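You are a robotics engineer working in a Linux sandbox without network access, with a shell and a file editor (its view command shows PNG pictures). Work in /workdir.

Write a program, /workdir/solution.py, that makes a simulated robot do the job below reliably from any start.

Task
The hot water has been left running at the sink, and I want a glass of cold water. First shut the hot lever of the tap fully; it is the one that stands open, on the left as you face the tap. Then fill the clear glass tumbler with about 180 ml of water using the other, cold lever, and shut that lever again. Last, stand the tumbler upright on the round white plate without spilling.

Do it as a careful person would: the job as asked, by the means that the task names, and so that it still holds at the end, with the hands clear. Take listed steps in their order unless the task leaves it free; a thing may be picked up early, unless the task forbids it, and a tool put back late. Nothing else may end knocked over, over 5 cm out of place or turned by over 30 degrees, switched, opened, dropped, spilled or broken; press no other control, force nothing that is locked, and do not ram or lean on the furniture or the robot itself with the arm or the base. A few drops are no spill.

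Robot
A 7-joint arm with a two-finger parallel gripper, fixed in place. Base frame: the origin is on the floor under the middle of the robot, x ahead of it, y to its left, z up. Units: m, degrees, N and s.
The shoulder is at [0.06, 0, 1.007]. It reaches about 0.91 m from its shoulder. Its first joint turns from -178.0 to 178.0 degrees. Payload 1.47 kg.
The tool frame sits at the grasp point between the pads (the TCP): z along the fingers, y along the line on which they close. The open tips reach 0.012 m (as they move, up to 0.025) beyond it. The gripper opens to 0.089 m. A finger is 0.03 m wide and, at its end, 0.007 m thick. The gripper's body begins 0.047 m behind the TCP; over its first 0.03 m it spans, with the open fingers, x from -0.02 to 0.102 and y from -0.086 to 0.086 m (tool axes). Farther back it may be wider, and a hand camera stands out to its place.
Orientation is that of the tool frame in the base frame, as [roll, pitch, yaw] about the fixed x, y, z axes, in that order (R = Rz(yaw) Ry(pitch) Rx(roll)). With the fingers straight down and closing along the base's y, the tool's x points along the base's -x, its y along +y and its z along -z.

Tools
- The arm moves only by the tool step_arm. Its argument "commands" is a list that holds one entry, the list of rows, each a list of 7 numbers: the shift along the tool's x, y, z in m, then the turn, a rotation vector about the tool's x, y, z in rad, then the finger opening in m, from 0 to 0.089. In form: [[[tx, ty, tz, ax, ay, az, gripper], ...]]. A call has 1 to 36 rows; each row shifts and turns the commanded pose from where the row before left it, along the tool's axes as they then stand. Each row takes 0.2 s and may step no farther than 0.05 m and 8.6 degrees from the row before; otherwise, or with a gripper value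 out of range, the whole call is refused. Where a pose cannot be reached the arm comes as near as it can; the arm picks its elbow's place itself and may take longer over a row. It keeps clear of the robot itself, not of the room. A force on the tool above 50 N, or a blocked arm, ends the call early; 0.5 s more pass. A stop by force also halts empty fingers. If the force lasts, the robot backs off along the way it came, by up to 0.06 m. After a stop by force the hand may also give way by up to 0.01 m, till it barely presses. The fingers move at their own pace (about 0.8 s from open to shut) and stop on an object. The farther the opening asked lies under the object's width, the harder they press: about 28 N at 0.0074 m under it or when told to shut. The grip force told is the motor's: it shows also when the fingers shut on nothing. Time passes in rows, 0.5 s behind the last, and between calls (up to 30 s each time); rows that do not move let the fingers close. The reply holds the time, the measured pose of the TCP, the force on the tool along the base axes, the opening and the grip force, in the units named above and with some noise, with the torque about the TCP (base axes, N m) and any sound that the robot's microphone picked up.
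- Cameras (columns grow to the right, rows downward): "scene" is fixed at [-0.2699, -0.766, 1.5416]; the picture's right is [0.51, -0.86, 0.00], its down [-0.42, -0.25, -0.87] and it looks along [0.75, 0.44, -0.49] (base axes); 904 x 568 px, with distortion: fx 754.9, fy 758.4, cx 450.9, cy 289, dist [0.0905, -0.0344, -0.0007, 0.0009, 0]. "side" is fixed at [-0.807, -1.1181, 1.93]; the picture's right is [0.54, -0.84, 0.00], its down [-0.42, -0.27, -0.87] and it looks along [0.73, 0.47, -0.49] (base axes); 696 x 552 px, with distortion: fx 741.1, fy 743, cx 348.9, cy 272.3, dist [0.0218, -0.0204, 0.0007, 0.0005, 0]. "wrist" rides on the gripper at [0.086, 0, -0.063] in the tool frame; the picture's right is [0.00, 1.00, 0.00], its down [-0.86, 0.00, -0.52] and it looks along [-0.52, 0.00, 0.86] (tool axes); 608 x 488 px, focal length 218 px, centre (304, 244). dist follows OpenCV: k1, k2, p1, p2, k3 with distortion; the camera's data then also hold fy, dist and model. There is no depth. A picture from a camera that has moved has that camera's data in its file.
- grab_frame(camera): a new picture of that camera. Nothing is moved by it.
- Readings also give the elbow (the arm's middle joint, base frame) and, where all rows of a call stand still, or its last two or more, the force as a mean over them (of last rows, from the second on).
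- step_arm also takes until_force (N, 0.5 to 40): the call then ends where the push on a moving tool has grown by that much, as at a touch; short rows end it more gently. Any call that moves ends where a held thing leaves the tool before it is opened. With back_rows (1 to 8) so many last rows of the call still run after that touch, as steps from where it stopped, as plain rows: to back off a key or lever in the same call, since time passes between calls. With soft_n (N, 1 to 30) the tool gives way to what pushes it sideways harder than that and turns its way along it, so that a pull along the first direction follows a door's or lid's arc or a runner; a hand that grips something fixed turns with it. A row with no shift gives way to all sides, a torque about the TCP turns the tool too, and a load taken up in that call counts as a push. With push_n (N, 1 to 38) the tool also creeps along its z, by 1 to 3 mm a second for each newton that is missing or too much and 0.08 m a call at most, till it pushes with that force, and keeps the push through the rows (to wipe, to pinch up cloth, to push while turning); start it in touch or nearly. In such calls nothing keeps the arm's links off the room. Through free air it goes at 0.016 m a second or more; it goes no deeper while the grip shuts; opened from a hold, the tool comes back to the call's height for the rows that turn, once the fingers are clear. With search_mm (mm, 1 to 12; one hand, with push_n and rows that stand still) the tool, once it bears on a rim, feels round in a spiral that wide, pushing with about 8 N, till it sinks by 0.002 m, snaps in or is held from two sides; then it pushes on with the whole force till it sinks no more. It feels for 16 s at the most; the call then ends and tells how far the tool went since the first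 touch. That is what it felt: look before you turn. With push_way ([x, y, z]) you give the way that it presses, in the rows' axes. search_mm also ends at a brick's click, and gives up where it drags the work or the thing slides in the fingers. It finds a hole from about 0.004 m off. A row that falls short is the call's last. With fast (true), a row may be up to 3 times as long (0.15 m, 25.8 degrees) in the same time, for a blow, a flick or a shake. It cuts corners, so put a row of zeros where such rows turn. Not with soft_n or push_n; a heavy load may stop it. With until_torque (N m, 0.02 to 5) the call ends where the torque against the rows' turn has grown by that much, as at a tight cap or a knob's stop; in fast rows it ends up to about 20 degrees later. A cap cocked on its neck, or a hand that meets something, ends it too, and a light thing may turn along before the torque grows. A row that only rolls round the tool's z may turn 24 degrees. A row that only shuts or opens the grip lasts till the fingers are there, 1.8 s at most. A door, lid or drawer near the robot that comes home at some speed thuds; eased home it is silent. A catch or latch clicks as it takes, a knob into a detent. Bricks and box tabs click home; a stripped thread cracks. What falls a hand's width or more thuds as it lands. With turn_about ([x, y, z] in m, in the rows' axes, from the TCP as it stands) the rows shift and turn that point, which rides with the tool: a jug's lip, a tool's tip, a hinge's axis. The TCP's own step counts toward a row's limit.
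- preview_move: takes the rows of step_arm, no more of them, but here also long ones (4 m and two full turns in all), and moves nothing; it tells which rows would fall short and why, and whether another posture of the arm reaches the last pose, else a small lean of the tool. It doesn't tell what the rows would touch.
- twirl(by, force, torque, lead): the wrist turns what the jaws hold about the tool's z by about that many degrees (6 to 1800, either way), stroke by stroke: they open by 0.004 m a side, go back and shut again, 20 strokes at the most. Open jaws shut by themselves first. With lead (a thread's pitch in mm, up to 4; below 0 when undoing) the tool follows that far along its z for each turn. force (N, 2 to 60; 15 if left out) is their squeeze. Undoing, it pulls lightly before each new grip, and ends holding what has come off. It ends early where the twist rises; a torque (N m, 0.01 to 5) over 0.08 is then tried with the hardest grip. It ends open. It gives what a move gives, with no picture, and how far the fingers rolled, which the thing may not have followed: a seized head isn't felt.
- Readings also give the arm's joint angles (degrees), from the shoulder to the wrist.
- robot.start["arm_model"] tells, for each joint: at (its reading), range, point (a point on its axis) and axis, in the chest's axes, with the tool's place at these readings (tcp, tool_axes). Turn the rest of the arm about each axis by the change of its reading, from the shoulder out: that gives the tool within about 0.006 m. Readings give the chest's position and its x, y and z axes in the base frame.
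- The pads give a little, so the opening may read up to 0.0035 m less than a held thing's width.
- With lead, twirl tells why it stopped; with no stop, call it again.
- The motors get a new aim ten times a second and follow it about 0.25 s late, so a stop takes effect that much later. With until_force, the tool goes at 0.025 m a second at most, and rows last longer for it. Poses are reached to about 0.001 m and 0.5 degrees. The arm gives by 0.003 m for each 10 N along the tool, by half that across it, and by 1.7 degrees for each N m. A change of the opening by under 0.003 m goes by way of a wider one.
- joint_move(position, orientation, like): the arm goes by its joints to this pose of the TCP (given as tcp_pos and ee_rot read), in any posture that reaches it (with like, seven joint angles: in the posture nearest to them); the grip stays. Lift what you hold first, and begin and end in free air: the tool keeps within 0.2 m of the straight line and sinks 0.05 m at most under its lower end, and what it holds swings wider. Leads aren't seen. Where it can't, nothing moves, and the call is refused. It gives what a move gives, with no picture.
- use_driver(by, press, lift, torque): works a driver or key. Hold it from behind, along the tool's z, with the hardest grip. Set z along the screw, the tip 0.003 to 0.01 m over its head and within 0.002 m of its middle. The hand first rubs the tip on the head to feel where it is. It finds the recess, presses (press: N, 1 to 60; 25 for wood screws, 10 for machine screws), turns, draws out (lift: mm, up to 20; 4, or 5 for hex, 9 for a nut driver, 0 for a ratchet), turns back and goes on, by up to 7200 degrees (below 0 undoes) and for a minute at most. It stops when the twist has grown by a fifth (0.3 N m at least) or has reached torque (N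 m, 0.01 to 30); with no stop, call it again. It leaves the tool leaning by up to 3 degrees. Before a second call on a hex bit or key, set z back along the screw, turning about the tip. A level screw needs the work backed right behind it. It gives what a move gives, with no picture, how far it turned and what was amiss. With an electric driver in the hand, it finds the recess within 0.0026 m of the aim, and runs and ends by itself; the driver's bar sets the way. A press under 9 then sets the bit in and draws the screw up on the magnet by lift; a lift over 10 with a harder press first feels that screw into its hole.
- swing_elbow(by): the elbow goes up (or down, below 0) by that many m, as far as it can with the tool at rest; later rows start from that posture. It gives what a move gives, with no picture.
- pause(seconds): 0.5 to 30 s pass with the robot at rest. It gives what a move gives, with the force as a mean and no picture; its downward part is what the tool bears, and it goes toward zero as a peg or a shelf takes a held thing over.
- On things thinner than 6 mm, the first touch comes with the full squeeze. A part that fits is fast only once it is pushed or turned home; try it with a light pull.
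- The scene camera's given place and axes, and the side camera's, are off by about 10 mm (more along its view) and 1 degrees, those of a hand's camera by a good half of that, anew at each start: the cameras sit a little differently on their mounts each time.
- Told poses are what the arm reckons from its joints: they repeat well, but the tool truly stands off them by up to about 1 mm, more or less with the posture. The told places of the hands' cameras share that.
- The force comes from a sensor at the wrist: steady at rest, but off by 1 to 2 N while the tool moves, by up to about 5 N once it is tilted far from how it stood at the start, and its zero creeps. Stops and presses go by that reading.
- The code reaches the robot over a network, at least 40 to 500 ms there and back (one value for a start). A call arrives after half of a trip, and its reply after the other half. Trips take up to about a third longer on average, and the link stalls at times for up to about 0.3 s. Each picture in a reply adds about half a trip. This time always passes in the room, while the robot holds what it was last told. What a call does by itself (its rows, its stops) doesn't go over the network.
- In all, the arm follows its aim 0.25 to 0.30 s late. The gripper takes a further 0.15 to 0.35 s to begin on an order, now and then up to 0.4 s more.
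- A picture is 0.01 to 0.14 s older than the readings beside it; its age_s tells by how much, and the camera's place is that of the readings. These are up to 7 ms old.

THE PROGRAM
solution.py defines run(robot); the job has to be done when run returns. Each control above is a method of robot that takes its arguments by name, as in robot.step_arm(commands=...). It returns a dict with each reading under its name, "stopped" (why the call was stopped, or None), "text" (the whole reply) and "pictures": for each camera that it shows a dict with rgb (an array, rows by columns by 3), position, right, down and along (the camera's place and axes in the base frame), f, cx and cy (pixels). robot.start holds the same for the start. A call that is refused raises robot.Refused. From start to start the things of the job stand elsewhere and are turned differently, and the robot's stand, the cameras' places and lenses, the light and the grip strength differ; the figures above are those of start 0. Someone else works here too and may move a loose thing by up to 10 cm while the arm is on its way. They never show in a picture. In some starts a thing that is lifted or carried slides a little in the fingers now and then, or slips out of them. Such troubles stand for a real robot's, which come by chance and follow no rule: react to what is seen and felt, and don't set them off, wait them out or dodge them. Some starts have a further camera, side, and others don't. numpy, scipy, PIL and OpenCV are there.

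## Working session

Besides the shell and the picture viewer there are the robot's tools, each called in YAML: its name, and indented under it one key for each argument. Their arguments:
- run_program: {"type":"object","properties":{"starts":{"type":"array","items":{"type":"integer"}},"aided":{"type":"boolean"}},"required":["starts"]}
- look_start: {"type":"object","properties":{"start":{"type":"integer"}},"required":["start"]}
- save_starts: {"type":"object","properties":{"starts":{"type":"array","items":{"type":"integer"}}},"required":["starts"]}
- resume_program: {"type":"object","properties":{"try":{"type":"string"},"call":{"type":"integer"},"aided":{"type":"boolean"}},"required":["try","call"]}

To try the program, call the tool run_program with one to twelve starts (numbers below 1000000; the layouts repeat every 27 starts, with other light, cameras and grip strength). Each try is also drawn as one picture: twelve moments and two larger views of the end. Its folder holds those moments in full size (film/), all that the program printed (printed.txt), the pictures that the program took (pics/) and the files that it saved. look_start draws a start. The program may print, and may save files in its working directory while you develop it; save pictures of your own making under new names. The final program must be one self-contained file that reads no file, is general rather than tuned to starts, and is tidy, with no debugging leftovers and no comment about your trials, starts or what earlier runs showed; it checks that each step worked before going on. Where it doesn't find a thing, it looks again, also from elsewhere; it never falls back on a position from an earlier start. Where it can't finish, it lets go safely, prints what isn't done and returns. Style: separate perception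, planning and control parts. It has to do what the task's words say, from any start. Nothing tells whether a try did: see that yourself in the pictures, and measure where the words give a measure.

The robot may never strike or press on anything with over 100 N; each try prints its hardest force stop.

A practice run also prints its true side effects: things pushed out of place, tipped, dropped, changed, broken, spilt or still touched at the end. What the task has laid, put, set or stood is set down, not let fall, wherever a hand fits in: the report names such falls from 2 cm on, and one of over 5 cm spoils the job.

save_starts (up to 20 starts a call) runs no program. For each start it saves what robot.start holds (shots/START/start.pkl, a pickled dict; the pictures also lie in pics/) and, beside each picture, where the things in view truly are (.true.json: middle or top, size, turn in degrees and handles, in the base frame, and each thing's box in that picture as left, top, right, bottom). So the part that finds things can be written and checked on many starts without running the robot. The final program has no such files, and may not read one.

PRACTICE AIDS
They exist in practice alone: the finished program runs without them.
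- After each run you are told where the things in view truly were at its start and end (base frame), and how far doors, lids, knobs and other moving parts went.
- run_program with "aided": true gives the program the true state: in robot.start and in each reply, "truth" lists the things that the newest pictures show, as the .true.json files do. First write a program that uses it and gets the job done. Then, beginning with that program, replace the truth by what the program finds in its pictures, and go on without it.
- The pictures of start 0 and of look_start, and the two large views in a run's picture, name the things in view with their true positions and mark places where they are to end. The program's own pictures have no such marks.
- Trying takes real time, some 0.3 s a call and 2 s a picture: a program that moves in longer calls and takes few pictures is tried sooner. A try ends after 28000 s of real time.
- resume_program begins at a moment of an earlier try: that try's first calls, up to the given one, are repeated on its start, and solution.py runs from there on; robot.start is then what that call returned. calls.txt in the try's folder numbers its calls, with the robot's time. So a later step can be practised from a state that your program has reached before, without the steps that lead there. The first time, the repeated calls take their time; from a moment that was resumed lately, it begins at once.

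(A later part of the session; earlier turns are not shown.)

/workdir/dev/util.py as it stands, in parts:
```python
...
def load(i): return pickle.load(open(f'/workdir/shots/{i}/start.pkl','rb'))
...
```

```bash
cd /workdir && ls runs/013_start2 && cut -c1-230 runs/013_start2/printed.txt | sed 's/stopped in row \([0-9]*\): the force on the tool changed by as much as was asked; the commanded pose now lies on the row.s line, as far along as the tool got/r\1 touch/; s/np.float64//g' | head -130
```

```text
calls.txt
film
film.png
log.pkl
pics
printed.txt
solution.py
    find_sink (array([ 0.814, -0.126]), 0.0, 1.69)
    reach ((-0.02, 8), 0.34, False)
1_survey 10.1 [-10 -54  10 129  18  66 -15] [('hot ', 60.0, None), ('tumb', [0.49, 0.29, 0.96], 0)]
    find_sink (array([ 0.82 , -0.132]), 0.0, 1.63)
    fit_sink (array([ 0.8384, -0.1409]), -0.09, array([ 0.0019, -0.0065, -0.0024]), 0.92)
    reach ((0.02, -8), 0.8, False)
2_survey 18.9 [-52 -30  65 123 -34  30  74] [('hot ', 60.0, None), ('tumb', [0.49, 0.29, 0.96], 0), ('cold', 0.0, None)]
    reach ((0.02, -8), 0.12, False)
3_survey 27.6 [-26 -16 -18 102  21  61 -42] [('hot ', 60.0, None), ('tumb', [0.49, 0.29, 0.96], 0)]
    reach ((-0.02, 0), 0.36, False)
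4_survey 32.5 [-24  11 -31  98  73  65 -98] [('hot ', 60.0, None), ('tumb', [0.49, 0.29, 0.96], 0), ('cold', 0.0, None)]
    fit_sink (array([ 0.8392, -0.1401]), 0.09, array([ 0.0015, -0.0054, -0.0024]), 0.98)
    find_swivel 0.0
    find_lever 60.5
    find_lever 0.0
    find_plate [0.7313 0.3672 0.914 ]
    find_glass [0.4904 0.2898 0.914 ]
    jump (True, array([ 14, -14, -29, 101,   8,  71, -22]), array([ 13, -14, -28, 101,   8,  71, -22]))
    jump (True, array([ 51, -13, -33, 101,  -9,  75,   9]), array([ 48, -13, -31, 101,  -8,  75,   8]))
    reach ((10, 42, -10), 2.83, True)
    stopped 52.5 r15 touch [0.2, 2.2, 0.7] [ 24  37 -36  84  20  21  -5]
    stopped 54.3 r6 touch [-3.1, 2.1, 1.4] [ 24  37 -36  84  20  22  -5]
    press_home (array([-0.0181,  0.0735,  1.0182]), 0.0133)
    reach ((0.02, -8), 0.75, False)
5_read_lever 68.8 [ 73 -70 -79  99 -50  37 -20] [('hot ', 0.0, None), ('tumb', [0.49, 0.29, 0.96], 0), ('cold', 0.0, None)]
    find_lever 1.0
    reach ((10, 34, 0), 1.01, False)
    reach ((-0.02, 0), 0.65, False)
6_read_lever 99.4 [ 42 -21 -14 129 -72  49  90] [('hot ', 0.0, None), ('tumb', [0.49, 0.29, 0.96], 0)]
    find_lever 25.0
    reach (((3.8621507080543864), -15), 1.34, False)
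7_close_in 110.8 [ 40 -29  14 150 -88  41 115] [('hot ', 0.0, None), ('tumb', [0.49, 0.29, 0.96], 0)]
    find_glass [0.4901 0.2901 0.914 ]
8_close_in 113.5 [  37  -17   16  151 -103   43  134] [('hot ', 0.0, None), ('tumb', [0.56, 0.243, 0.96], 0)]
    find_glass [0.5613 0.243  0.914 ]
    reach (((-4.228333312518963), -15), 1.12, False)
9_close_in 123.6 [ 33 -21  11 144 -92  42 118] [('hot ', 0.0, None), ('tumb', [0.56, 0.243, 0.96], 0)]
    find_glass [0.5603 0.2434 0.914 ]
10_close_in 126.3 [  32   -9   12  144 -106   45  135] [('hot ', 0.0, None), ('tumb', [0.56, 0.243, 0.96], 0)]
    find_glass [0.5604 0.2433 0.914 ]
11_close_in 130.9 [  28   -1    8  135 -113   41  136] [('hot ', 0.0, None), ('tumb', [0.56, 0.243, 0.96], 0)]
12_check_hold 135.0 [  28   -2    8  135 -111   40  134] [('hot ', 0.0, None), ('tumb', [0.56, 0.243, 0.971], 0)]
    check_hold (0.0017, 0.078, 0.4)
    find_plate [0.7316 0.367  0.914 ]
13_check_hold 140.7 [  22   -8    3  140 -115   37  135] [('hot ', 0.0, None), ('tumb', [0.568, 0.149, 0.971], 0), ('cold', 24.1, None)]
    check_hold (0.0017, 0.078, 0.1)
    find_plate [0.731  0.3675 0.914 ]
14_check_hold 146.4 [  17  -11   -4  143 -121   34  137] [('hot ', 0.0, None), ('tumb', [0.576, 0.055, 0.972], 0), ('cold', 24.1, None)]
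    check_hold (0.0019, 0.078, 0.1)
    find_plate None
15_check_hold 152.2 [  11  -10  -10  142 -128   31  140] [('hot ', 0.0, None), ('tumb', [0.584, -0.039, 0.972], 0), ('cold', 24.1, None)]
    check_hold (0.0017, 0.078, 0.3)
    find_plate None
16_check_hold 157.0 [   8   -8  -16  138 -134   28  143] [('hot ', 0.0, None), ('tumb', [0.59, -0.11, 0.972], 1), ('cold', 24.1, None)]
    check_hold (0.0021, 0.0777, 1.0)
    find_plate None
    dip 3.0
17_check_hold 162.9 [   8   -8  -16  138 -134   28  143] [('hot ', 0.0, None), ('tumb', [0.59, -0.11, 0.972], 1), ('cold', 24.1, None)]
    check_hold (0.0019, 0.0777, 1.0)
    water_volume 62.7773325218373
    dip 4.17
18_check_hold 169.8 [   8   -8  -16  138 -134   28  143] [('hot ', 0.0, None), ('tumb', [0.59, -0.11, 0.971], 1), ('cold', 24.1, None)]
    check_hold (0.0023, 0.0777, 0.9)
    water_volume 139.27407169157624
    dip 2.11
19_check_hold 174.7 [   8   -8  -16  138 -134   28  143] [('hot ', 0.0, None), ('tumb', [0.59, -0.11, 0.971], 1), ('cold', 24.1, None)]
    check_hold (0.0021, 0.0777, 0.9)
    water_volume 180.12960427883863
20_check_hold 176.1 [   8   -8  -16  138 -134   28  143] [('hot ', 0.0, None), ('tumb', [0.59, -0.11, 0.971], 1), ('cold', 24.1, None)]
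    check_hold (0.0021, 0.0777, 0.9)
    find_plate None
21_check_hold 181.8 [  12  -14   -9  145 -128   31  139] [('hot ', 0.0, None), ('tumb', [0.567, -0.018, 0.971], 1), ('cold', 24.1, None)]
    check_hold (0.0022, 0.0777, 0.2)
    find_plate None
22_check_hold 187.6 [  18  -17   -2  148 -121   34  137] [('hot ', 0.0, None), ('tumb', [0.544, 0.074, 0.971], 1), ('cold', 24.1, None)]
    check_hold (0.0022, 0.0777, 0.3)
    find_plate None
23_check_hold 193.4 [  24  -16    5  148 -115   36  135] [('hot ', 0.0, None), ('tumb', [0.522, 0.167, 0.971], 1)]
    check_hold (0.0022, 0.0777, 0.3)
    find_plate [0.7313 0.3668 0.914 ]
24_check_hold 199.1 [  29  -11   12  144 -110   39  134] [('hot ', 0.0, None), ('tumb', [0.499, 0.259, 0.971], 1)]
    check_hold (0.0021, 0.0777, 0.5)
    find_plate [0.7313 0.3671 0.914 ]
25_check_hold 202.4 [  31   -9   14  142 -109   40  134] [('hot ', 0.0, None), ('tumb', [0.492, 0.289, 0.971], 1)]
    check_hold (0.0019, 0.0777, 0.8)
    find_plate [0.7315 0.3671 0.914 ]
    stopped 205.3 r10 touch [0.4, 0.1, -2.5] [  31   -8   14  142 -111   41  136]
    lower -0.001
26_see_it_stand 212.4 [ 37 -29  16 150 -87  40 115] [('hot ', 0.0, None), ('tumb', [0.491, 0.289, 0.96], 0)]
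    find_plate [0.7319 0.3674 0.914 ]
    find_glass [0.4915 0.2894 0.914 ]
    reach ((10, 34, -10), 2.08, False)
    stopped 232.1 r8 touch [0.4, -0.5, 1.3] [119 -76 -92  67 -64  41  -6]
    stopped 233.9 r6 touch [-0.4, -0.4, 1.6] [119 -76 -92  66 -64  42  -7]
    press_home (array([-0.0105, -0.0744,  1.0286]), 0.0133)
    reach ((-0.02, 8), 0.66, False)
27_read_lever 249.8 [ 53 -25 -26 133 -81  44  89] [('hot ', 0.0, None), ('tumb', [0.491, 0.289, 0.96], 0)]
    find_lever -0.5
The glass holds about 180 ml.
    reach (((-11.246271790669176), -30), 0.65, False)
28_close_in 262.9 [ 61 -14   5 138 -78  68 120] [('hot ', 0.0, None), ('tumb', [0.491, 0.289, 0.96], 0)]
    find_glass [0.4916 0.2895 0.914 ]
29_close_in 265.7 [ 59  -5   4 140 -86  65 132] [('hot ', 0.0, None), ('tumb', [0.491, 0.289, 0.96], 0)]
    find_glass [0.4913 0.2894 0.914 ]
30_close_in 270.3 [ 53  -1   0 136 -93  58 131] [('hot ', 0.0, None), ('tumb', [0.491, 0.289, 0.96], 0)]
31_check_hold 274.6 [ 53  -2   0 136 -92  58 129] [('hot ', 0.0, None), ('tumb', [0.492, 0.29, 0.971], 0)]
    check_hold (0.002, 0.0784, 0.6)
    find_plate [0.7316 0.3669 0.914 ]
    stopped 277.8 r7 touch [0.0, 0.9, 0.2] [ 50   4  -2 129 -96  53 128]
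32_check_hold 278.9 [ 50   4  -2 129 -96  53 128] [('hot ', 0.0, None), ('tumb', [0.539, 0.304, 0.96], 0)]
    check_hold (0.0143, 0.0788, 0.7)
    find_plate [0.7316 0.3671 0.914 ]
    stopped 280.6 r4 touch [0.4, 1.9, 1.3] [ 50   4  -2 129 -96  53 128]
    lower -0.0017
    reach (((-12.576986015395526), -30), 0.42, False)
33_close_in 296.3 [ 53  -6   8 130 -81  66 119] [('hot ', 0.0, None), ('tumb', [0.539, 0.304, 0.96], 0)]
    find_glass [0.5391 0.3042 0.914 ]
34_close_in 299.0 [ 51   3   7 132 -88  63 130] [('hot ', 0.0, None), ('tumb', [0.539, 0.304, 0.96], 0)]
    find_glass [0.5391 0.3038 0.914 ]
35_close_in 303.6 [ 46   7   3 127 -94  57 129] [('hot ', 0.0, None), ('tumb', [0.539, 0.304, 0.96], 0)]
36_check_hold 307.7 [ 46   6   3 126 -93  56 127] [('hot ', 0.0, None), ('tumb', [0.539, 0.304, 0.972], 0)]
    check_hold (0.0009, 0.0766, 1.0)
    find_plate [0.7319 0.3669 0.914 ]
37_check_hold 313.7 [ 45  16  -4 110 -96  45 121] [('hot ', 0.0, None), ('tumb', [0.628, 0.332, 0.992], 0)]
    check_hold (0.0011, 0.0766, 0.8)
    find_plate [0.7327 0.3676 0.914 ]
38_check_hold 319.5 [ 39  30  -5  90 -96  33 114] [('hot ', 0.0, None), ('tumb', [0.718, 0.362, 0.992], 0)]
    check_hold (0.0009, 0.0766, 0.8)
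    find_plate None
39_check_hold 322.3 [ 38  33  -5  86 -96  32 113] [('hot ', 0.0, None), ('tumb', [0.733, 0.367, 0.992], 0)]
```

View /workdir/runs/013_start2/film.png

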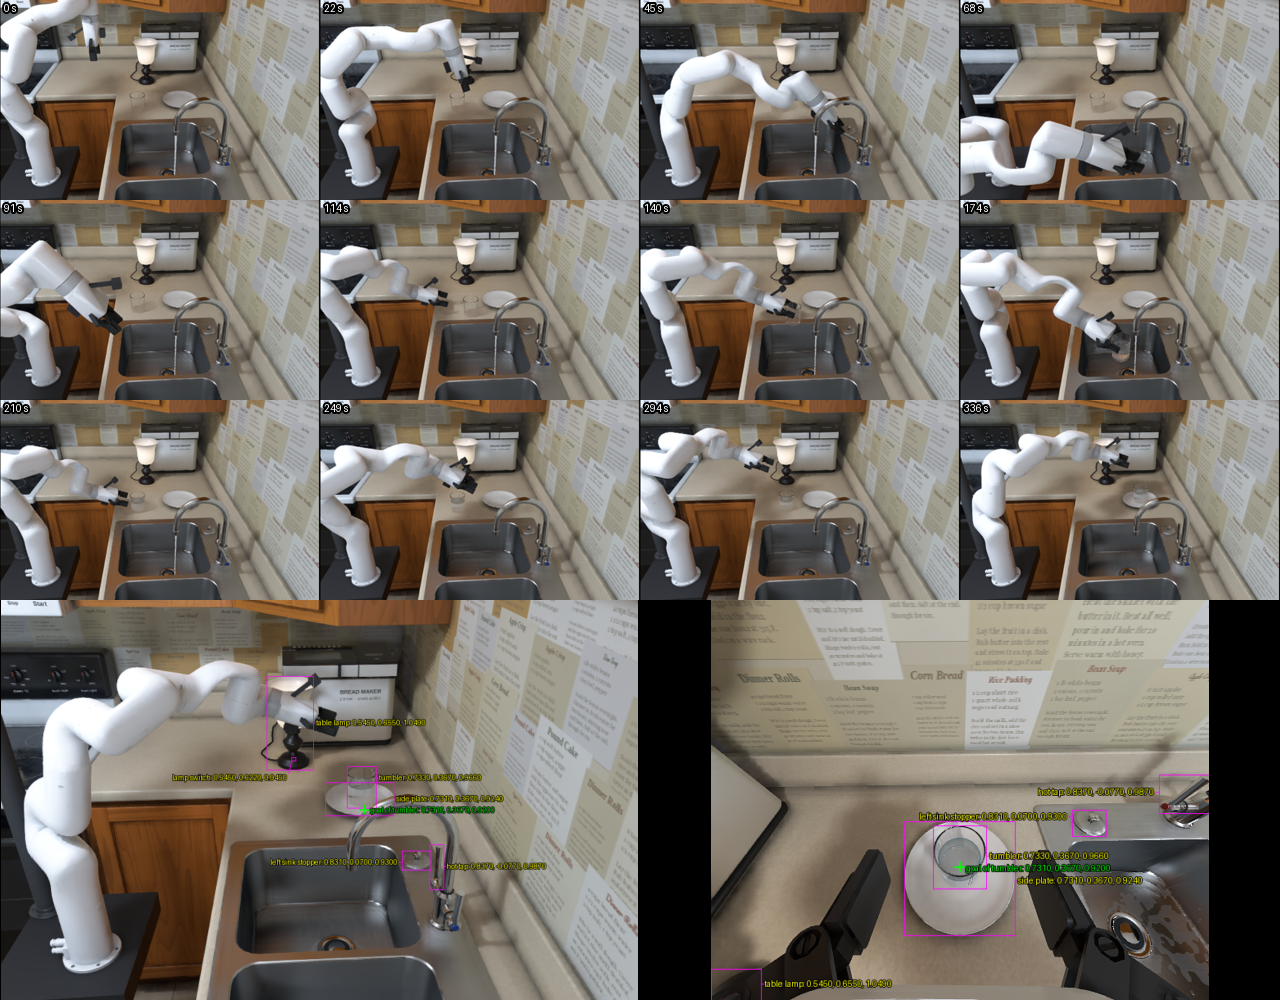

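```bash
cd /workdir && cat > dev/pl.sh <<'E'
# compact view of a run's printed log
cut -c1-260 runs/$1/printed.txt | sed 's/stopped in row \([0-9]*\): the force on the tool changed by as much as was asked; the commanded pose now lies on the row.s line, as far along as the tool got/r\1 touch/; s/np.float64//g; s/array//g' | grep -v "find_plate" | sed "s/\[('hot.*//" | awk '/^[0-9]+_check_hold/{printf "%s ", $0; next} {print}' | sed 's/  */ /g'
E
sh dev/pl.sh 013_start107 | head -90; grep -h press_home runs/011_*/printed.txt; grep -h -B4 press_home runs/011_*/printed.txt | grep reach
```

```text
 find_sink (([ 0.526, -0.654]), -45.0, 1.06)
1_search_sink 5.7 [ 50 -36 -22 101 -14 113 -99] 
 find_sink (([ 0.526, -0.654]), -45.0, 1.29)
 reach ((-0.02, 8), 0.31, False)
2_survey 15.7 [-11 -48 -13 126 -18 62 12] 
 find_sink (([ 0.526, -0.654]), -45.0, 1.48)
 fit_sink (([ 0.529 , -0.6564]), -44.84, ([ 0. , 0.0017, -0.0003]), 0.94)
 reach ((-0.02, 0), 0.7, False)
3_survey 24.6 [-22 -16 2 127 -70 43 90] 
 reach ((0.0, -8), 0.13, False)
4_survey 33.5 [-18 -34 -52 104 -15 59 -18] 
 reach ((-0.02, -8), 0.28, False)
5_survey 38.7 [ 18 -49 -86 108 -11 25 -44] 
 fit_sink (([ 0.528 , -0.6566]), -44.98, ([ 0.0007, 0.0024, -0.0006]), 0.95)
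 find_swivel 0.0
 find_lever 60.0
 find_lever 0.5
 find_glass [ 0.587 -0.1063 0.914 ]
 reach ((10, 42, -10), 2.3, False)
 stopped 60.5 r16 touch [2.2, -2.6, 0.3] [-26 39 -30 79 12 22 1]
 stopped 62.4 r6 touch [-1.1, 0.3, 1.5] [-26 40 -30 78 12 23 1]
 press_home (([-0.0136, 0.074 , 1.0201]), 0.0133)
 reach ((-0.02, -8), 0.43, False)
6_read_lever 77.3 [ 19 -59 -83 108 -32 28 -31] 
 find_lever -0.5
 reach ((10, 34, 0), 0.98, False)
 reach ((-0.02, 0), 0.68, False)
7_read_lever 109.2 [ -9 -17 -9 126 -71 47 90] 
 find_lever 23.5
 reach (((3.571753119267079), -15), 1.36, False)
8_close_in 120.3 [-16 -26 22 147 -88 37 117] 
 find_glass [ 0.5872 -0.1063 0.914 ]
9_close_in 123.4 [ -18 -14 24 147 -104 42 136] 
 find_glass [ 0.5871 -0.1061 0.914 ]
10_close_in 128.2 [ -21 -4 20 138 -112 40 137] 
11_check_hold 132.7 [ -21 -6 20 138 -110 39 134] check_hold (0.0012, 0.0777, 0.6)
12_check_hold 139.0 [ -26 -11 13 143 -115 36 136] check_hold (0.001, 0.0777, 0.4)
13_check_hold 145.1 [ -30 -13 6 145 -120 33 138] check_hold (0.0007, 0.0777, 0.4)
14_check_hold 151.2 [ -35 -12 -2 144 -128 31 141] check_hold (0.0011, 0.0777, 0.2)
15_check_hold 157.2 [ -40 -7 -9 138 -133 29 143] check_hold (0.0009, 0.0777, 0.4)
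16_check_hold 160.8 [ -41 -5 -11 136 -134 28 144] check_hold (0.0012, 0.0777, 0.2)
 dip 3.0
17_check_hold 166.8 [ -40 -5 -12 136 -134 28 144] check_hold (0.0014, 0.077, 0.2)
 water_volume 60.535698020236175
 dip 4.43
18_check_hold 174.2 [ -40 -5 -12 136 -134 28 144] check_hold (0.0013, 0.077, 0.2)
 water_volume 140.58978448358727
 dip 2.07
19_check_hold 179.3 [ -39 -5 -13 136 -134 28 144] check_hold (0.0014, 0.077, 0.2)
 water_volume 177.08152918167104
20_check_hold 180.8 [ -39 -5 -13 136 -134 28 144] check_hold (0.0013, 0.077, 0.2)
21_check_hold 187.0 [ -39 -10 -2 142 -129 30 141] check_hold (0.0012, 0.077, 0.5)
22_check_hold 193.1 [ -33 -13 4 145 -123 32 139] check_hold (0.0013, 0.077, 0.2)
23_check_hold 199.2 [ -26 -12 10 144 -116 35 137] check_hold (0.0012, 0.077, 0.2)
24_check_hold 205.3 [ -20 -8 16 140 -111 39 134] check_hold (0.0057, 0.0773, 2.0)
 stopped 207.9 r7 touch [-0.1, 0.7, -2.9] [ -20 -7 16 140 -112 39 136]
 lower 0.0004
 reach (((0.36780251141356857), -30), 0.38, False)
25_close_in 224.1 [-14 -28 18 149 -88 38 116] 
 find_glass [ 0.5706 -0.1326 0.914 ]
26_close_in 227.1 [ -16 -16 20 149 -104 42 135] 
 find_glass [ 0.5707 -0.1325 0.914 ]
27_close_in 232.0 [ -20 -6 16 140 -112 40 136] 
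28_check_hold 236.5 [ -20 -8 16 140 -110 39 134] check_hold (0.0011, 0.077, 0.4)
29_check_hold 240.0 [ -18 -6 17 138 -110 39 134] check_hold (0.0009, 0.077, 0.4)
 stopped 243.0 r9 touch [0.1, 1.1, -3.1] [ -18 -5 17 139 -112 40 136]
 lower -0.0007
30_see_it_stand 250.6 [-12 -26 18 147 -89 39 117] 
 find_glass [ 0.587 -0.1065 0.914 ]
 reach ((20, 34, 0), 2.1, False)
 stopped 271.1 r9 touch [2.4, -1.4, 0.1] [ 84 -79 -90 50 -54 47 -25]
 stopped 272.7 r5 touch [-2.3, 4.8, 0.8] [ 85 -79 -90 49 -54 48 -26]
 press_home (([ 0.0021, -0.0714, 1.0306]), 0.0129)
 reach ((-0.02, 8), 0.65, False)
31_read_lever 289.8 [ 10 -22 -28 129 -80 43 89] 
 find_lever 0.5
The glass holds about 177 ml.
 reach (((-11.444226275188988), -30), 0.66, False)
32_close_in 303.3 [ 18 -11 2 135 -80 68 120] 
 find_glass [ 0.587 -0.1062 0.914 ]
33_close_in 306.3 [ 16 -2 0 137 -87 64 131] 
 find_glass [ 0.5871 -0.1066 0.914 ]
34_close_in 311.4 [ 11 2 -5 133 -94 57 131] 
35_check_hold 316.0 [ 11 0 -5 132 -93 57 129] check_hold (0.0009, 0.0788, 0.5)
36_check_hold 322.2 [ 6 11 -8 117 -98 46 124] check_hold (0.0008, 0.0788, 0.8)
37_check_hold 328.2 [ 3 25 -13 98 -96 33 118] check_hold (0.0009, 0.0788, 0.4)
38_check_hold 332.1 [ 0 32 -13 88 -94 29 115] check_hold (0.0007, 0.0788, 0.6)
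 stopped 336.8 r18 touch [0.6, 0.3, -2.8] [ 0 34 -14 88 -98 29 120]
 lower -0.0005
39_see_it_stand 344.4 [ 6 16 -12 103 -92 36 113] 
    press_home (array([-0.0112,  0.0753,  1.0254]), 0.0132)
    press_home (array([ 0.0057, -0.0717,  1.0323]), 0.0129)
    press_home (array([-0.0077,  0.0762,  1.0288]), 0.0132)
    press_home (array([ 0.0044, -0.0704,  1.0318]), 0.0128)
    reach ((10, 42, 12), 3.0, False)
    reach ((10, 42, 12), 4.92, False)
    reach ((30, 34, 12), 2.88, True)
    reach ((20, 42, 12), 1.34, False)
```

View /workdir/runs/013_start107/film.png

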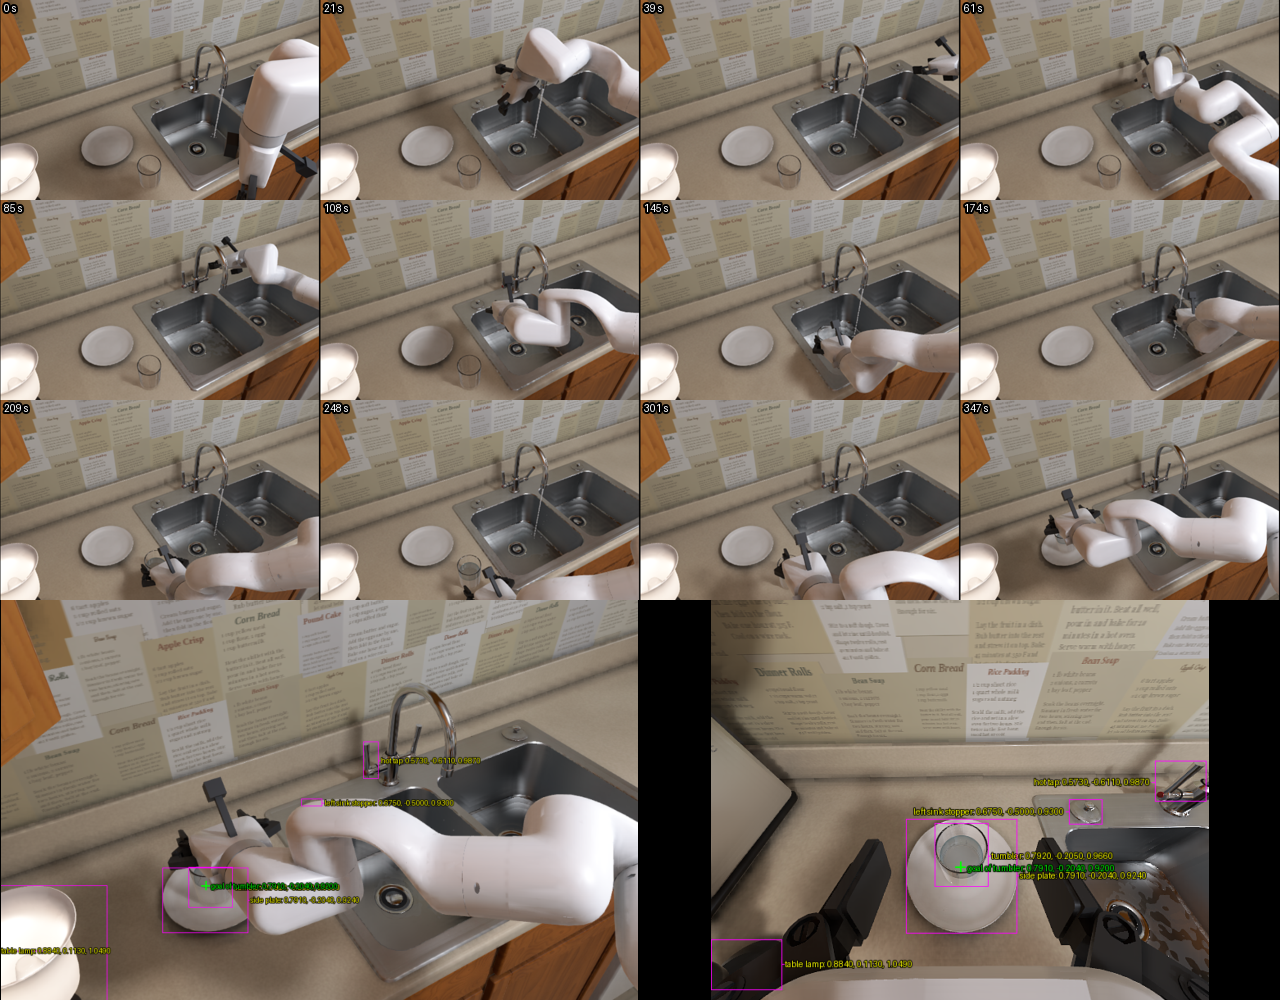

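```bash
cd /workdir; ls runs; python3 - <<'E'
import pickle,glob,numpy as np
for d in sorted(glob.glob('runs/0*/log.pkl')):
    L=pickle.load(open(d,'rb')); out=[]
    for e in L:
        t=[x for x in e[2] if x['name']=='tumbler']
        if t: out.append((e[0],t[0].get('centre'),t[0].get('tilt')))
    low=[o for o in out if o[1][2]<0.95]
    print(d,len(L),'LOW' if low else '',low[:2],out[-1])
E
```

```text
003_start1
004_start1
005_start1
006_start16
006_start3
007_start0
007_start11
007_start13
007_start2
007_start20
007_start22
007_start24
007_start5
007_start7
007_start9
008_start7
009_start24
009_start7
010_start24
011_start43
011_start45
013_start107
013_start2Traceback (most recent call last):
  File "<stdin>", line 5, in <module>
TypeError: string indices must be integers, not 'str'
```

```bash
cd /workdir && python3 - <<'E'
import pickle,glob,numpy as np
for d in sorted(glob.glob('runs/0*/log.pkl')):
    L=pickle.load(open(d,'rb')); out=[]
    try:
      for e in L:
        t=[x for x in e[2] if x['name']=='tumbler']
        if t: out.append((e[0],t[0].get('centre'),t[0].get('tilt')))
      low=[o for o in out if o[1][2]<0.95]
      print(d,len(L),'LOW' if low else '',low[:2],out[-1])
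    except Exception as x: print(d,'-')
E
for r in 007_start5 007_start22 007_start2; do echo == $r; tail -25 runs/$r/printed.txt | cut -c1-200; done
```

```text
runs/003_start1/log.pkl -
runs/004_start1/log.pkl -
runs/005_start1/log.pkl -
runs/006_start16/log.pkl 39  [] ('end', [0.723, -0.202, 0.966], 0)
runs/006_start3/log.pkl 40  [] ('end', [0.303, 0.778, 0.966], 0)
runs/007_start0/log.pkl 39  [] ('end', [0.776, -0.304, 0.966], 0)
runs/007_start11/log.pkl 40  [] ('end', [0.292, 0.781, 0.966], 0)
runs/007_start13/log.pkl 40  [] ('end', [0.782, 0.413, 0.966], 0)
runs/007_start2/log.pkl 19 LOW [('fill0', [0.546, -0.109, 0.782], 87)] ('fill0', [0.546, -0.109, 0.782], 87)
runs/007_start20/log.pkl 40  [] ('end', [0.832, 0.263, 0.966], 0)
runs/007_start22/log.pkl 40  [] ('end', [0.798, -0.224, 0.966], 0)
runs/007_start24/log.pkl 40  [] ('end', [0.851, -0.117, 0.966], 0)
runs/007_start5/log.pkl 43 LOW [('fill0', [0.466, 0.303, 0.929], 1), ('fill1', [0.466, 0.304, 0.929], 1)] ('end', [0.359, 0.327, 0.79], 0)
runs/007_start7/log.pkl 43 LOW [('fill0', [0.241, -0.454, 0.93], 2), ('fill1', [0.241, -0.453, 0.93], 2)] ('end', [0.504, -0.127, 0.951], 87)
runs/007_start9/log.pkl 41  [] ('end', [0.794, -0.258, 0.966], 0)
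runs/009_start24/log.pkl 35  [] ('34_serve', [0.85, -0.116, 0.966], 0)
runs/009_start7/log.pkl 49  [] ('48_serve', [0.781, -0.273, 0.966], 0)
runs/011_start43/log.pkl 36  [] ('35_see_it_stand', [0.724, -0.203, 0.966], 0)
runs/011_start45/log.pkl 40  [] ('39_see_it_stand', [0.916, -0.217, 0.966], 0)
runs/013_start107/log.pkl 40  [] ('39_see_it_stand', [0.792, -0.205, 0.966], 0)
runs/013_start2/log.pkl 41  [] ('40_see_it_stand', [0.733, 0.367, 0.966], 0)
== 007_start5
park_far 196.8 err [0.0026 0.2643] F [-0.82, 0.43, 0.29] T [-0.05, -0.06, -0.05] w 0.0888 0.0 q [  31   -8   26  134   84   70 -123] None [('hot ', -0.0), ('tumb', [0.359, 0.327, 0.79])]
jump 200.3 err [0.0012 0.1907] F [-1.1, 0.5, 0.0] T [-0.04, -0.09, -0.14] w 0.0888 0.1 q [ -2 -29   8 134  61  48 -80] None [30 34] [ -3. -29.   9. 134.  61.  49. -80.] 0.9
shut_front 201.6 err [0.0011 0.1907] F [-1.11, 0.47, -0.03] T [-0.04, -0.09, -0.14] w 0.0888 0.0 q [ -2 -29   8 134  61  48 -80] None [('hot ', -0.0), ('tumb', [0.359, 0.327, 0.79]), ('cold', 20.8)]
shut_wide 206.6 err [0.0006 0.1433] F [-1.35, 0.46, 0.14] T [-0.02, -0.04, -0.21] w 0.0405 0.1 q [   4   15    5  106   91   60 -122] None [('hot ', -0.0), ('tumb', [0.359, 0.327, 0.79]), ('cold', 20.
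shut_near 210.0 err [0.0004 0.1433] F [-1.37, 0.4, 0.06] T [-0.02, -0.05, -0.21] w 0.0405 0.1 q [  12   22   11  102   99   48 -128] None [('hot ', -0.0), ('tumb', [0.359, 0.327, 0.79]), ('cold', 20.8
gripped 215.0 err [0.0011 0.2097] F [-0.02, 0.59, 0.19] T [-0.03, -0.14, -0.28] w 0.0129 28.1 q [  16   29   12   94  100   43 -127] None
stroke 217.5 err [0. 0.] F [-1.5, 0.8, 0.8] T [-0.19, -0.38, -0.1] w 0.0129 27.6 q [ 26  35   2  75  60  47 -79] stopped in row 9: the force on the tool changed by as much as was asked; the commanded 
shut_done 221.9 err [0.0017 0.7728] F [-1.1, 0.46, 0.19] T [-0.06, -0.09, -0.15] w 0.0405 0.0 q [ 22  29   1  81  61  51 -80] None [('hot ', -0.0), ('tumb', [0.359, 0.327, 0.79]), ('cold', 0.1)]
shut_donewide 226.1 err [0.0021 0.7747] F [-1.14, 0.5, 0.13] T [-0.05, -0.09, -0.14] w 0.0405 0.0 q [ 14  26  -1  75  58  65 -78] None [('hot ', -0.0), ('tumb', [0.359, 0.327, 0.79]), ('cold', 0.1)]
out 229.2 err [0.003  0.7913] F [-1.1, 0.3, 0.1] T [-0.03, -0.1, -0.13] w 0.0405 0.2 q [ 10 -28  -2 134  55  44 -76] None
jump 234.1 err [0.0028 0.2159] F [-1.5, 0.4, 0.9] T [-0.08, -0.13, -0.07] w 0.0405 0.0 q [  44   -9   14  132   82   69 -120] None [89. 69.] [  48.   -9.   10.  132.   82.   68. -120.] 0.65
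pick2_far 236.9 err [0.0006 0.2044] F [-0.86, 0.41, 0.27] T [-0.05, -0.06, -0.05] w 0.0888 0.0 q [  44   -9   14  132   82   69 -120] None [('hot ', -0.0), ('tumb', [0.359, 0.327, 0.79])]
MOVED
pick2_far 244.4 err [0.001  0.1086] F [-0.81, 0.52, 0.23] T [-0.05, -0.06, -0.03] w 0.0888 0.1 q [  22   16  -15  101   57  112 -131] None [('hot ', -0.0), ('tumb', [0.359, 0.327, 0.79]), ('cold', 0.1
pick2_near 248.4 err [0.0007 0.1086] F [-0.67, 0.48, 0.09] T [-0.03, -0.04, -0.03] w 0.0888 0.1 q [  23   20  -13  108   56  104 -139] None [('hot ', -0.0), ('tumb', [0.359, 0.327, 0.79]), ('cold', 0.
pick2_in 253.2 err [0.0006 0.1086] F [-0.71, 0.37, 0.3] T [-0.04, -0.07, -0.05] w 0.0888 0.0 q [  27   14  -10  116   60   97 -137] None [('hot ', -0.0), ('tumb', [0.359, 0.327, 0.79]), ('cold', 0.1)]
tare 256.3 err [0.0006 0.1086] F [-0.72, 0.41, 0.23] T [-0.04, -0.05, -0.02] w 0.0888 0.1 q [  27   14  -10  116   60   97 -137] None
pick2_up 260.7 err [0.0004 0.2044] F [-0.62, 0.39, 0.18] T [-0.04, -0.05, -0.02] w 0.06 0.2 q [  27   11  -10  115   60   99 -133] None [('hot ', -0.0), ('tumb', [0.359, 0.327, 0.79]), ('cold', 0.1)]
weigh 263.8 err [0.0004 0.2044] F [-0.63, 0.47, 0.15] T [-0.03, -0.05, -0.03] w 0.06 0.0 q [  27   11  -10  115   60   99 -133] None
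plate_over 275.1 err [0.0004 0.2454] F [-0.92, 0.46, 0.23] T [-0.04, -0.05, -0.11] w 0.06 0.0 q [ 80  49   9  61  83  10 -94] None [('hot ', -0.0), ('tumb', [0.359, 0.327, 0.79])]
down 282.3 err [0.0005 0.2454] F [-1.0, 0.4, 0.1] T [-0.03, -0.05, -0.13] w 0.06 0.0 q [  77   54   15   60   93    8 -109] None [ 0.0004  0.0003 -0.0152]
plate_open 285.3 err [0.0005 0.2454] F [-0.98, 0.48, 0.24] T [-0.06, -0.06, -0.13] w 0.0888 0.0 q [  77   54   15   60   93    8 -109] None [('hot ', -0.0), ('tumb', [0.359, 0.327, 0.79])]
plate_near 289.4 err [0.0002 0.1739] F [-0.89, 0.48, 0.14] T [-0.03, -0.04, -0.11] w 0.0888 0.0 q [  71   40   17   79  117   12 -133] None [('hot ', -0.0), ('tumb', [0.359, 0.327, 0.79])]
plate_far 292.6 err [0.0003 0.2454] F [-0.85, 0.53, 0.21] T [-0.05, -0.05, -0.12] w 0.0888 0.1 q [  69   31   19   84  102   10 -116] None [('hot ', -0.0), ('tumb', [0.359, 0.327, 0.79])]
end 294.2 err [0.0003 0.2454] F [-0.83, 0.52, 0.28] T [-0.06, -0.05, -0.11] w 0.0888 0.1 q [  69   31   19   84  102   10 -116] None [('hot ', -0.0), ('tumb', [0.359, 0.327, 0.79])]
== 007_start22
park_open 144.9 err [2.000e-04 5.168e-01] F [0.91, -1.36, 1.19] T [0.02, 0.21, 0.27] w 0.0888 0.1 q [ -52    0    7  135   93   58 -131] None [('hot ', -0.0), ('tumb', [0.532, -0.225, 0.96])]
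park_near 148.3 err [3.000e-04 5.168e-01] F [0.82, -1.39, 1.1] T [0.04, 0.17, 0.23] w 0.0888 0.1 q [ -56   -4    1  139   86   65 -131] None [('hot ', -0.0), ('tumb', [0.532, -0.225, 0.96])]
park_far 150.8 err [0.0007 0.5263] F [0.84, -1.47, 0.97] T [0.03, 0.16, 0.24] w 0.0888 0.2 q [ -57  -13   -1  137   79   69 -120] None [('hot ', -0.0), ('tumb', [0.532, -0.225, 0.96])]
jump 153.8 err [0.0021 0.1167] F [0.5, -0.5, 1.2] T [0.14, 0.17, 0.03] w 0.0888 0.0 q [-76  -1 -26 107  58  60 -90] None [20 34] [-86.  -1. -16. 107.  58.  61. -90.] 1.97
shut_front 154.8 err [0.0018 0.1167] F [0.36, -0.46, 1.15] T [0.11, 0.13, 0.03] w 0.0888 0.0 q [-76  -1 -26 107  58  60 -90] None [('hot ', -0.0), ('tumb', [0.532, -0.225, 0.96]), ('cold', 27.2)]
shut_wide 159.0 err [0.0008 0.1371] F [0.99, -0.98, 1.48] T [0.14, 0.24, 0.1] w 0.0396 0.0 q [ -80   30  -19   88   96   71 -116] None [('hot ', -0.0), ('tumb', [0.532, -0.225, 0.96]), ('cold', 27.2)]
shut_near 161.8 err [0.0006 0.1519] F [0.99, -0.96, 1.47] T [0.12, 0.21, 0.1] w 0.0396 0.0 q [ -72   33  -15   88  102   61 -120] None [('hot ', -0.0), ('tumb', [0.532, -0.225, 0.96]), ('cold', 27.2)]
gripped 166.3 err [0.0045 0.2426] F [0.44, -5.97, 1.44] T [-0.02, 0.21, -0.02] w 0.0129 27.7 q [ -70   40  -14   78  104   56 -117] None
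stroke 168.9 err [0. 0.] F [1.0, 1.5, 0.2] T [-0.25, 0.26, 0.0] w 0.0129 28.0 q [-68  55 -24  45  75  64 -73] stopped in row 10: the force on the tool changed by as much as was asked; the commanded po
shut_done 172.8 err [0.0007 0.4783] F [0.55, -0.49, 1.25] T [0.1, 0.16, 0.05] w 0.04 0.1 q [-68  47 -25  54  74  67 -76] None [('hot ', -0.0), ('tumb', [0.532, -0.225, 0.96]), ('cold', 0.1)]
shut_donewide 175.6 err [0.0013 0.4671] F [0.53, -0.51, 1.2] T [0.1, 0.19, 0.05] w 0.04 0.1 q [-81  51 -24  38  72  80 -70] None [('hot ', -0.0), ('tumb', [0.532, -0.225, 0.96]), ('cold', 0.1)]
out 178.3 err [0.0004 0.307 ] F [0.4, -0.7, 1.1] T [0.14, 0.14, 0.05] w 0.04 0.2 q [-69  -1 -33 107  58  61 -89] None
jump 184.0 err [0.0022 0.016 ] F [0.7, -1.4, 1.1] T [0.03, 0.18, 0.23] w 0.04 0.1 q [ -43  -14  -14  137   77   66 -119] None [64. 73.] [ -48.  -14.   -9.  137.   78.   67. -119.] 0.47
pick2_far 187.4 err [0.0004 0.016 ] F [0.8, -1.45, 1.04] T [0.02, 0.2, 0.24] w 0.0888 0.2 q [ -43  -14  -14  137   77   66 -119] None [('hot ', -0.0), ('tumb', [0.532, -0.225, 0.96])]
pick2_near 190.0 err [0.0002 0.1013] F [0.89, -1.48, 1.15] T [0.03, 0.19, 0.28] w 0.0888 0.0 q [ -41   -5  -13  140   86   63 -131] None [('hot ', -0.0), ('tumb', [0.532, -0.225, 0.96])]
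pick2_in 194.4 err [0.0004 0.1531] F [0.83, -1.36, 1.1] T [0.04, 0.18, 0.23] w 0.0888 0.1 q [ -36   -1   -9  136   93   57 -131] None [('hot ', -0.0), ('tumb', [0.532, -0.225, 0.96])]
tare 197.1 err [0.0004 0.1013] F [0.82, -1.35, 1.13] T [0.04, 0.17, 0.21] w 0.0888 0.0 q [ -36   -1   -9  136   93   57 -131] None
pick2_up 201.0 err [0.0003 0.1531] F [0.8, -1.44, -3.4] T [0.02, 0.18, 0.23] w 0.0773 27.3 q [ -35   -5   -9  134   90   57 -125] None [('hot ', -0.0), ('tumb', [0.532, -0.223, 0.995])]
weigh 203.7 err [0.0003 0.1531] F [0.83, -1.38, -3.39] T [0.01, 0.18, 0.23] w 0.0773 28.0 q [ -35   -5   -9  134   90   57 -125] None
plate_over 209.4 err [0.0007 0.3298] F [0.78, -1.33, -3.3] T [0.05, 0.2, 0.23] w 0.0773 28.0 q [ -25   33    3   85   94   32 -110] None [('hot ', -0.0), ('tumb', [0.797, -0.223, 1.001])]
down 214.4 err [0. 0.] F [0.8, -1.6, -1.1] T [0.02, 0.13, 0.24] w 0.0773 27.6 q [ -25   36    4   85   99   32 -116] stopped in row 11: the force on the tool changed by as much as was asked; the comma
plate_open 216.9 err [0.  0.1] F [0.78, -1.37, 1.06] T [0.04, 0.17, 0.23] w 0.0888 0.0 q [ -25   36    4   85   99   32 -116] None [('hot ', -0.0), ('tumb', [0.798, -0.224, 0.966])]
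plate_near 220.3 err [0.0006 0.1   ] F [0.87, -1.35, 1.09] T [0.04, 0.2, 0.23] w 0.0888 0.1 q [ -30   26    3   99  102   37 -122] None [('hot ', -0.0), ('tumb', [0.798, -0.224, 0.966])]
plate_far 222.9 err [0.0011 0.1   ] F [0.8, -1.37, 1.05] T [0.04, 0.19, 0.21] w 0.0888 0.0 q [ -30   18    2  100   93   38 -111] None [('hot ', -0.0), ('tumb', [0.798, -0.224, 0.966])]
end 224.1 err [0.0011 0.1   ] F [0.76, -1.34, 1.06] T [0.05, 0.17, 0.21] w 0.0888 0.1 q [ -30   18    2  100   93   38 -111] None [('hot ', -0.0), ('tumb', [0.798, -0.224, 0.966])]
== 007_start2
pick_far 79.0 err [0.0002 0.1722] F [0.12, 0.27, 0.31] T [-0.04, 0.01, 0.01] w 0.0889 0.0 q [ -22   -1   16  124   76   76 -120] None [('hot ', -0.0), ('tumb', [0.556, 0.244, 0.96])]
pick_near 81.8 err [0.0006 0.1995] F [0.19, 0.28, 0.21] T [-0.07, 0.01, 0.02] w 0.0889 0.1 q [ -20    6   18  127   79   69 -130] None [('hot ', -0.0), ('tumb', [0.556, 0.244, 0.96])]
pick_in 86.1 err [0.0004 0.218 ] F [0.16, 0.25, 0.14] T [-0.04, 0.0, 0.01] w 0.0889 0.1 q [ -15    9   22  125   84   62 -128] None [('hot ', -0.0), ('tumb', [0.556, 0.244, 0.96])]
tare 88.8 err [0.0004 0.218 ] F [0.16, 0.24, 0.1] T [-0.06, 0.0, -0.02] w 0.0889 0.0 q [ -15    9   22  125   84   62 -128] None
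pick_up 93.1 err [0.0004 0.2303] F [0.09, 0.34, -2.55] T [-0.01, -0.01, -0.02] w 0.0766 28.0 q [ -15    5   21  124   82   63 -124] None [('hot ', -0.0), ('tumb', [0.556, 0.244, 0.994])]
weigh 95.8 err [0.0003 0.2303] F [0.1, 0.29, -2.56] T [-0.04, 0.0, 0.01] w 0.0766 27.6 q [ -15    5   21  124   82   63 -124] None
fill0 100.4 err [0.0023 0.2   ] F [0.29, 0.48, 0.35] T [-0.08, 0.02, -0.04] w 0.0598 0.1 q [ -24   -8   10  137   92   57 -125] None [('hot ', -0.0), ('tumb', [0.546, -0.109, 0.782]), ('cold', 24.1)]
w0 105.1 err [0.0023 0.2   ] F [0.33, 0.49, 0.4] T [-0.07, 0.04, 0.0] w 0.0598 0.1 q [ -24   -8   10  137   92   57 -125] None
Traceback (most recent call last):
  File "solution.py", line 565, in run
    a.follow(a.glide(ready,[under],0.1)+[under]*(10 if n else 12)+a.glide(under,[ready],0.1)); w=a.load(3); look(f'fill{n+1}',rest=False); print('ML',(w-w0)*102)
    ~~~~~~~~^^^^^^^^^^^^^^^^^^^^^^^^^^^^^^^^^^^^^^^^^^^^^^^^^^^^^^^^^^^^^^^^^^^^^^^^^^^^^^^^^
  File "solution.py", line 477, in follow
    self.reading = self.robot.step_arm(commands=[rows], **guards)
                   ~~~~~~~~~~~~~~~~~~~^^^^^^^^^^^^^^^^^^^^^^^^^^^
Refused: row 1 steps farther than a row can; nothing moved
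```

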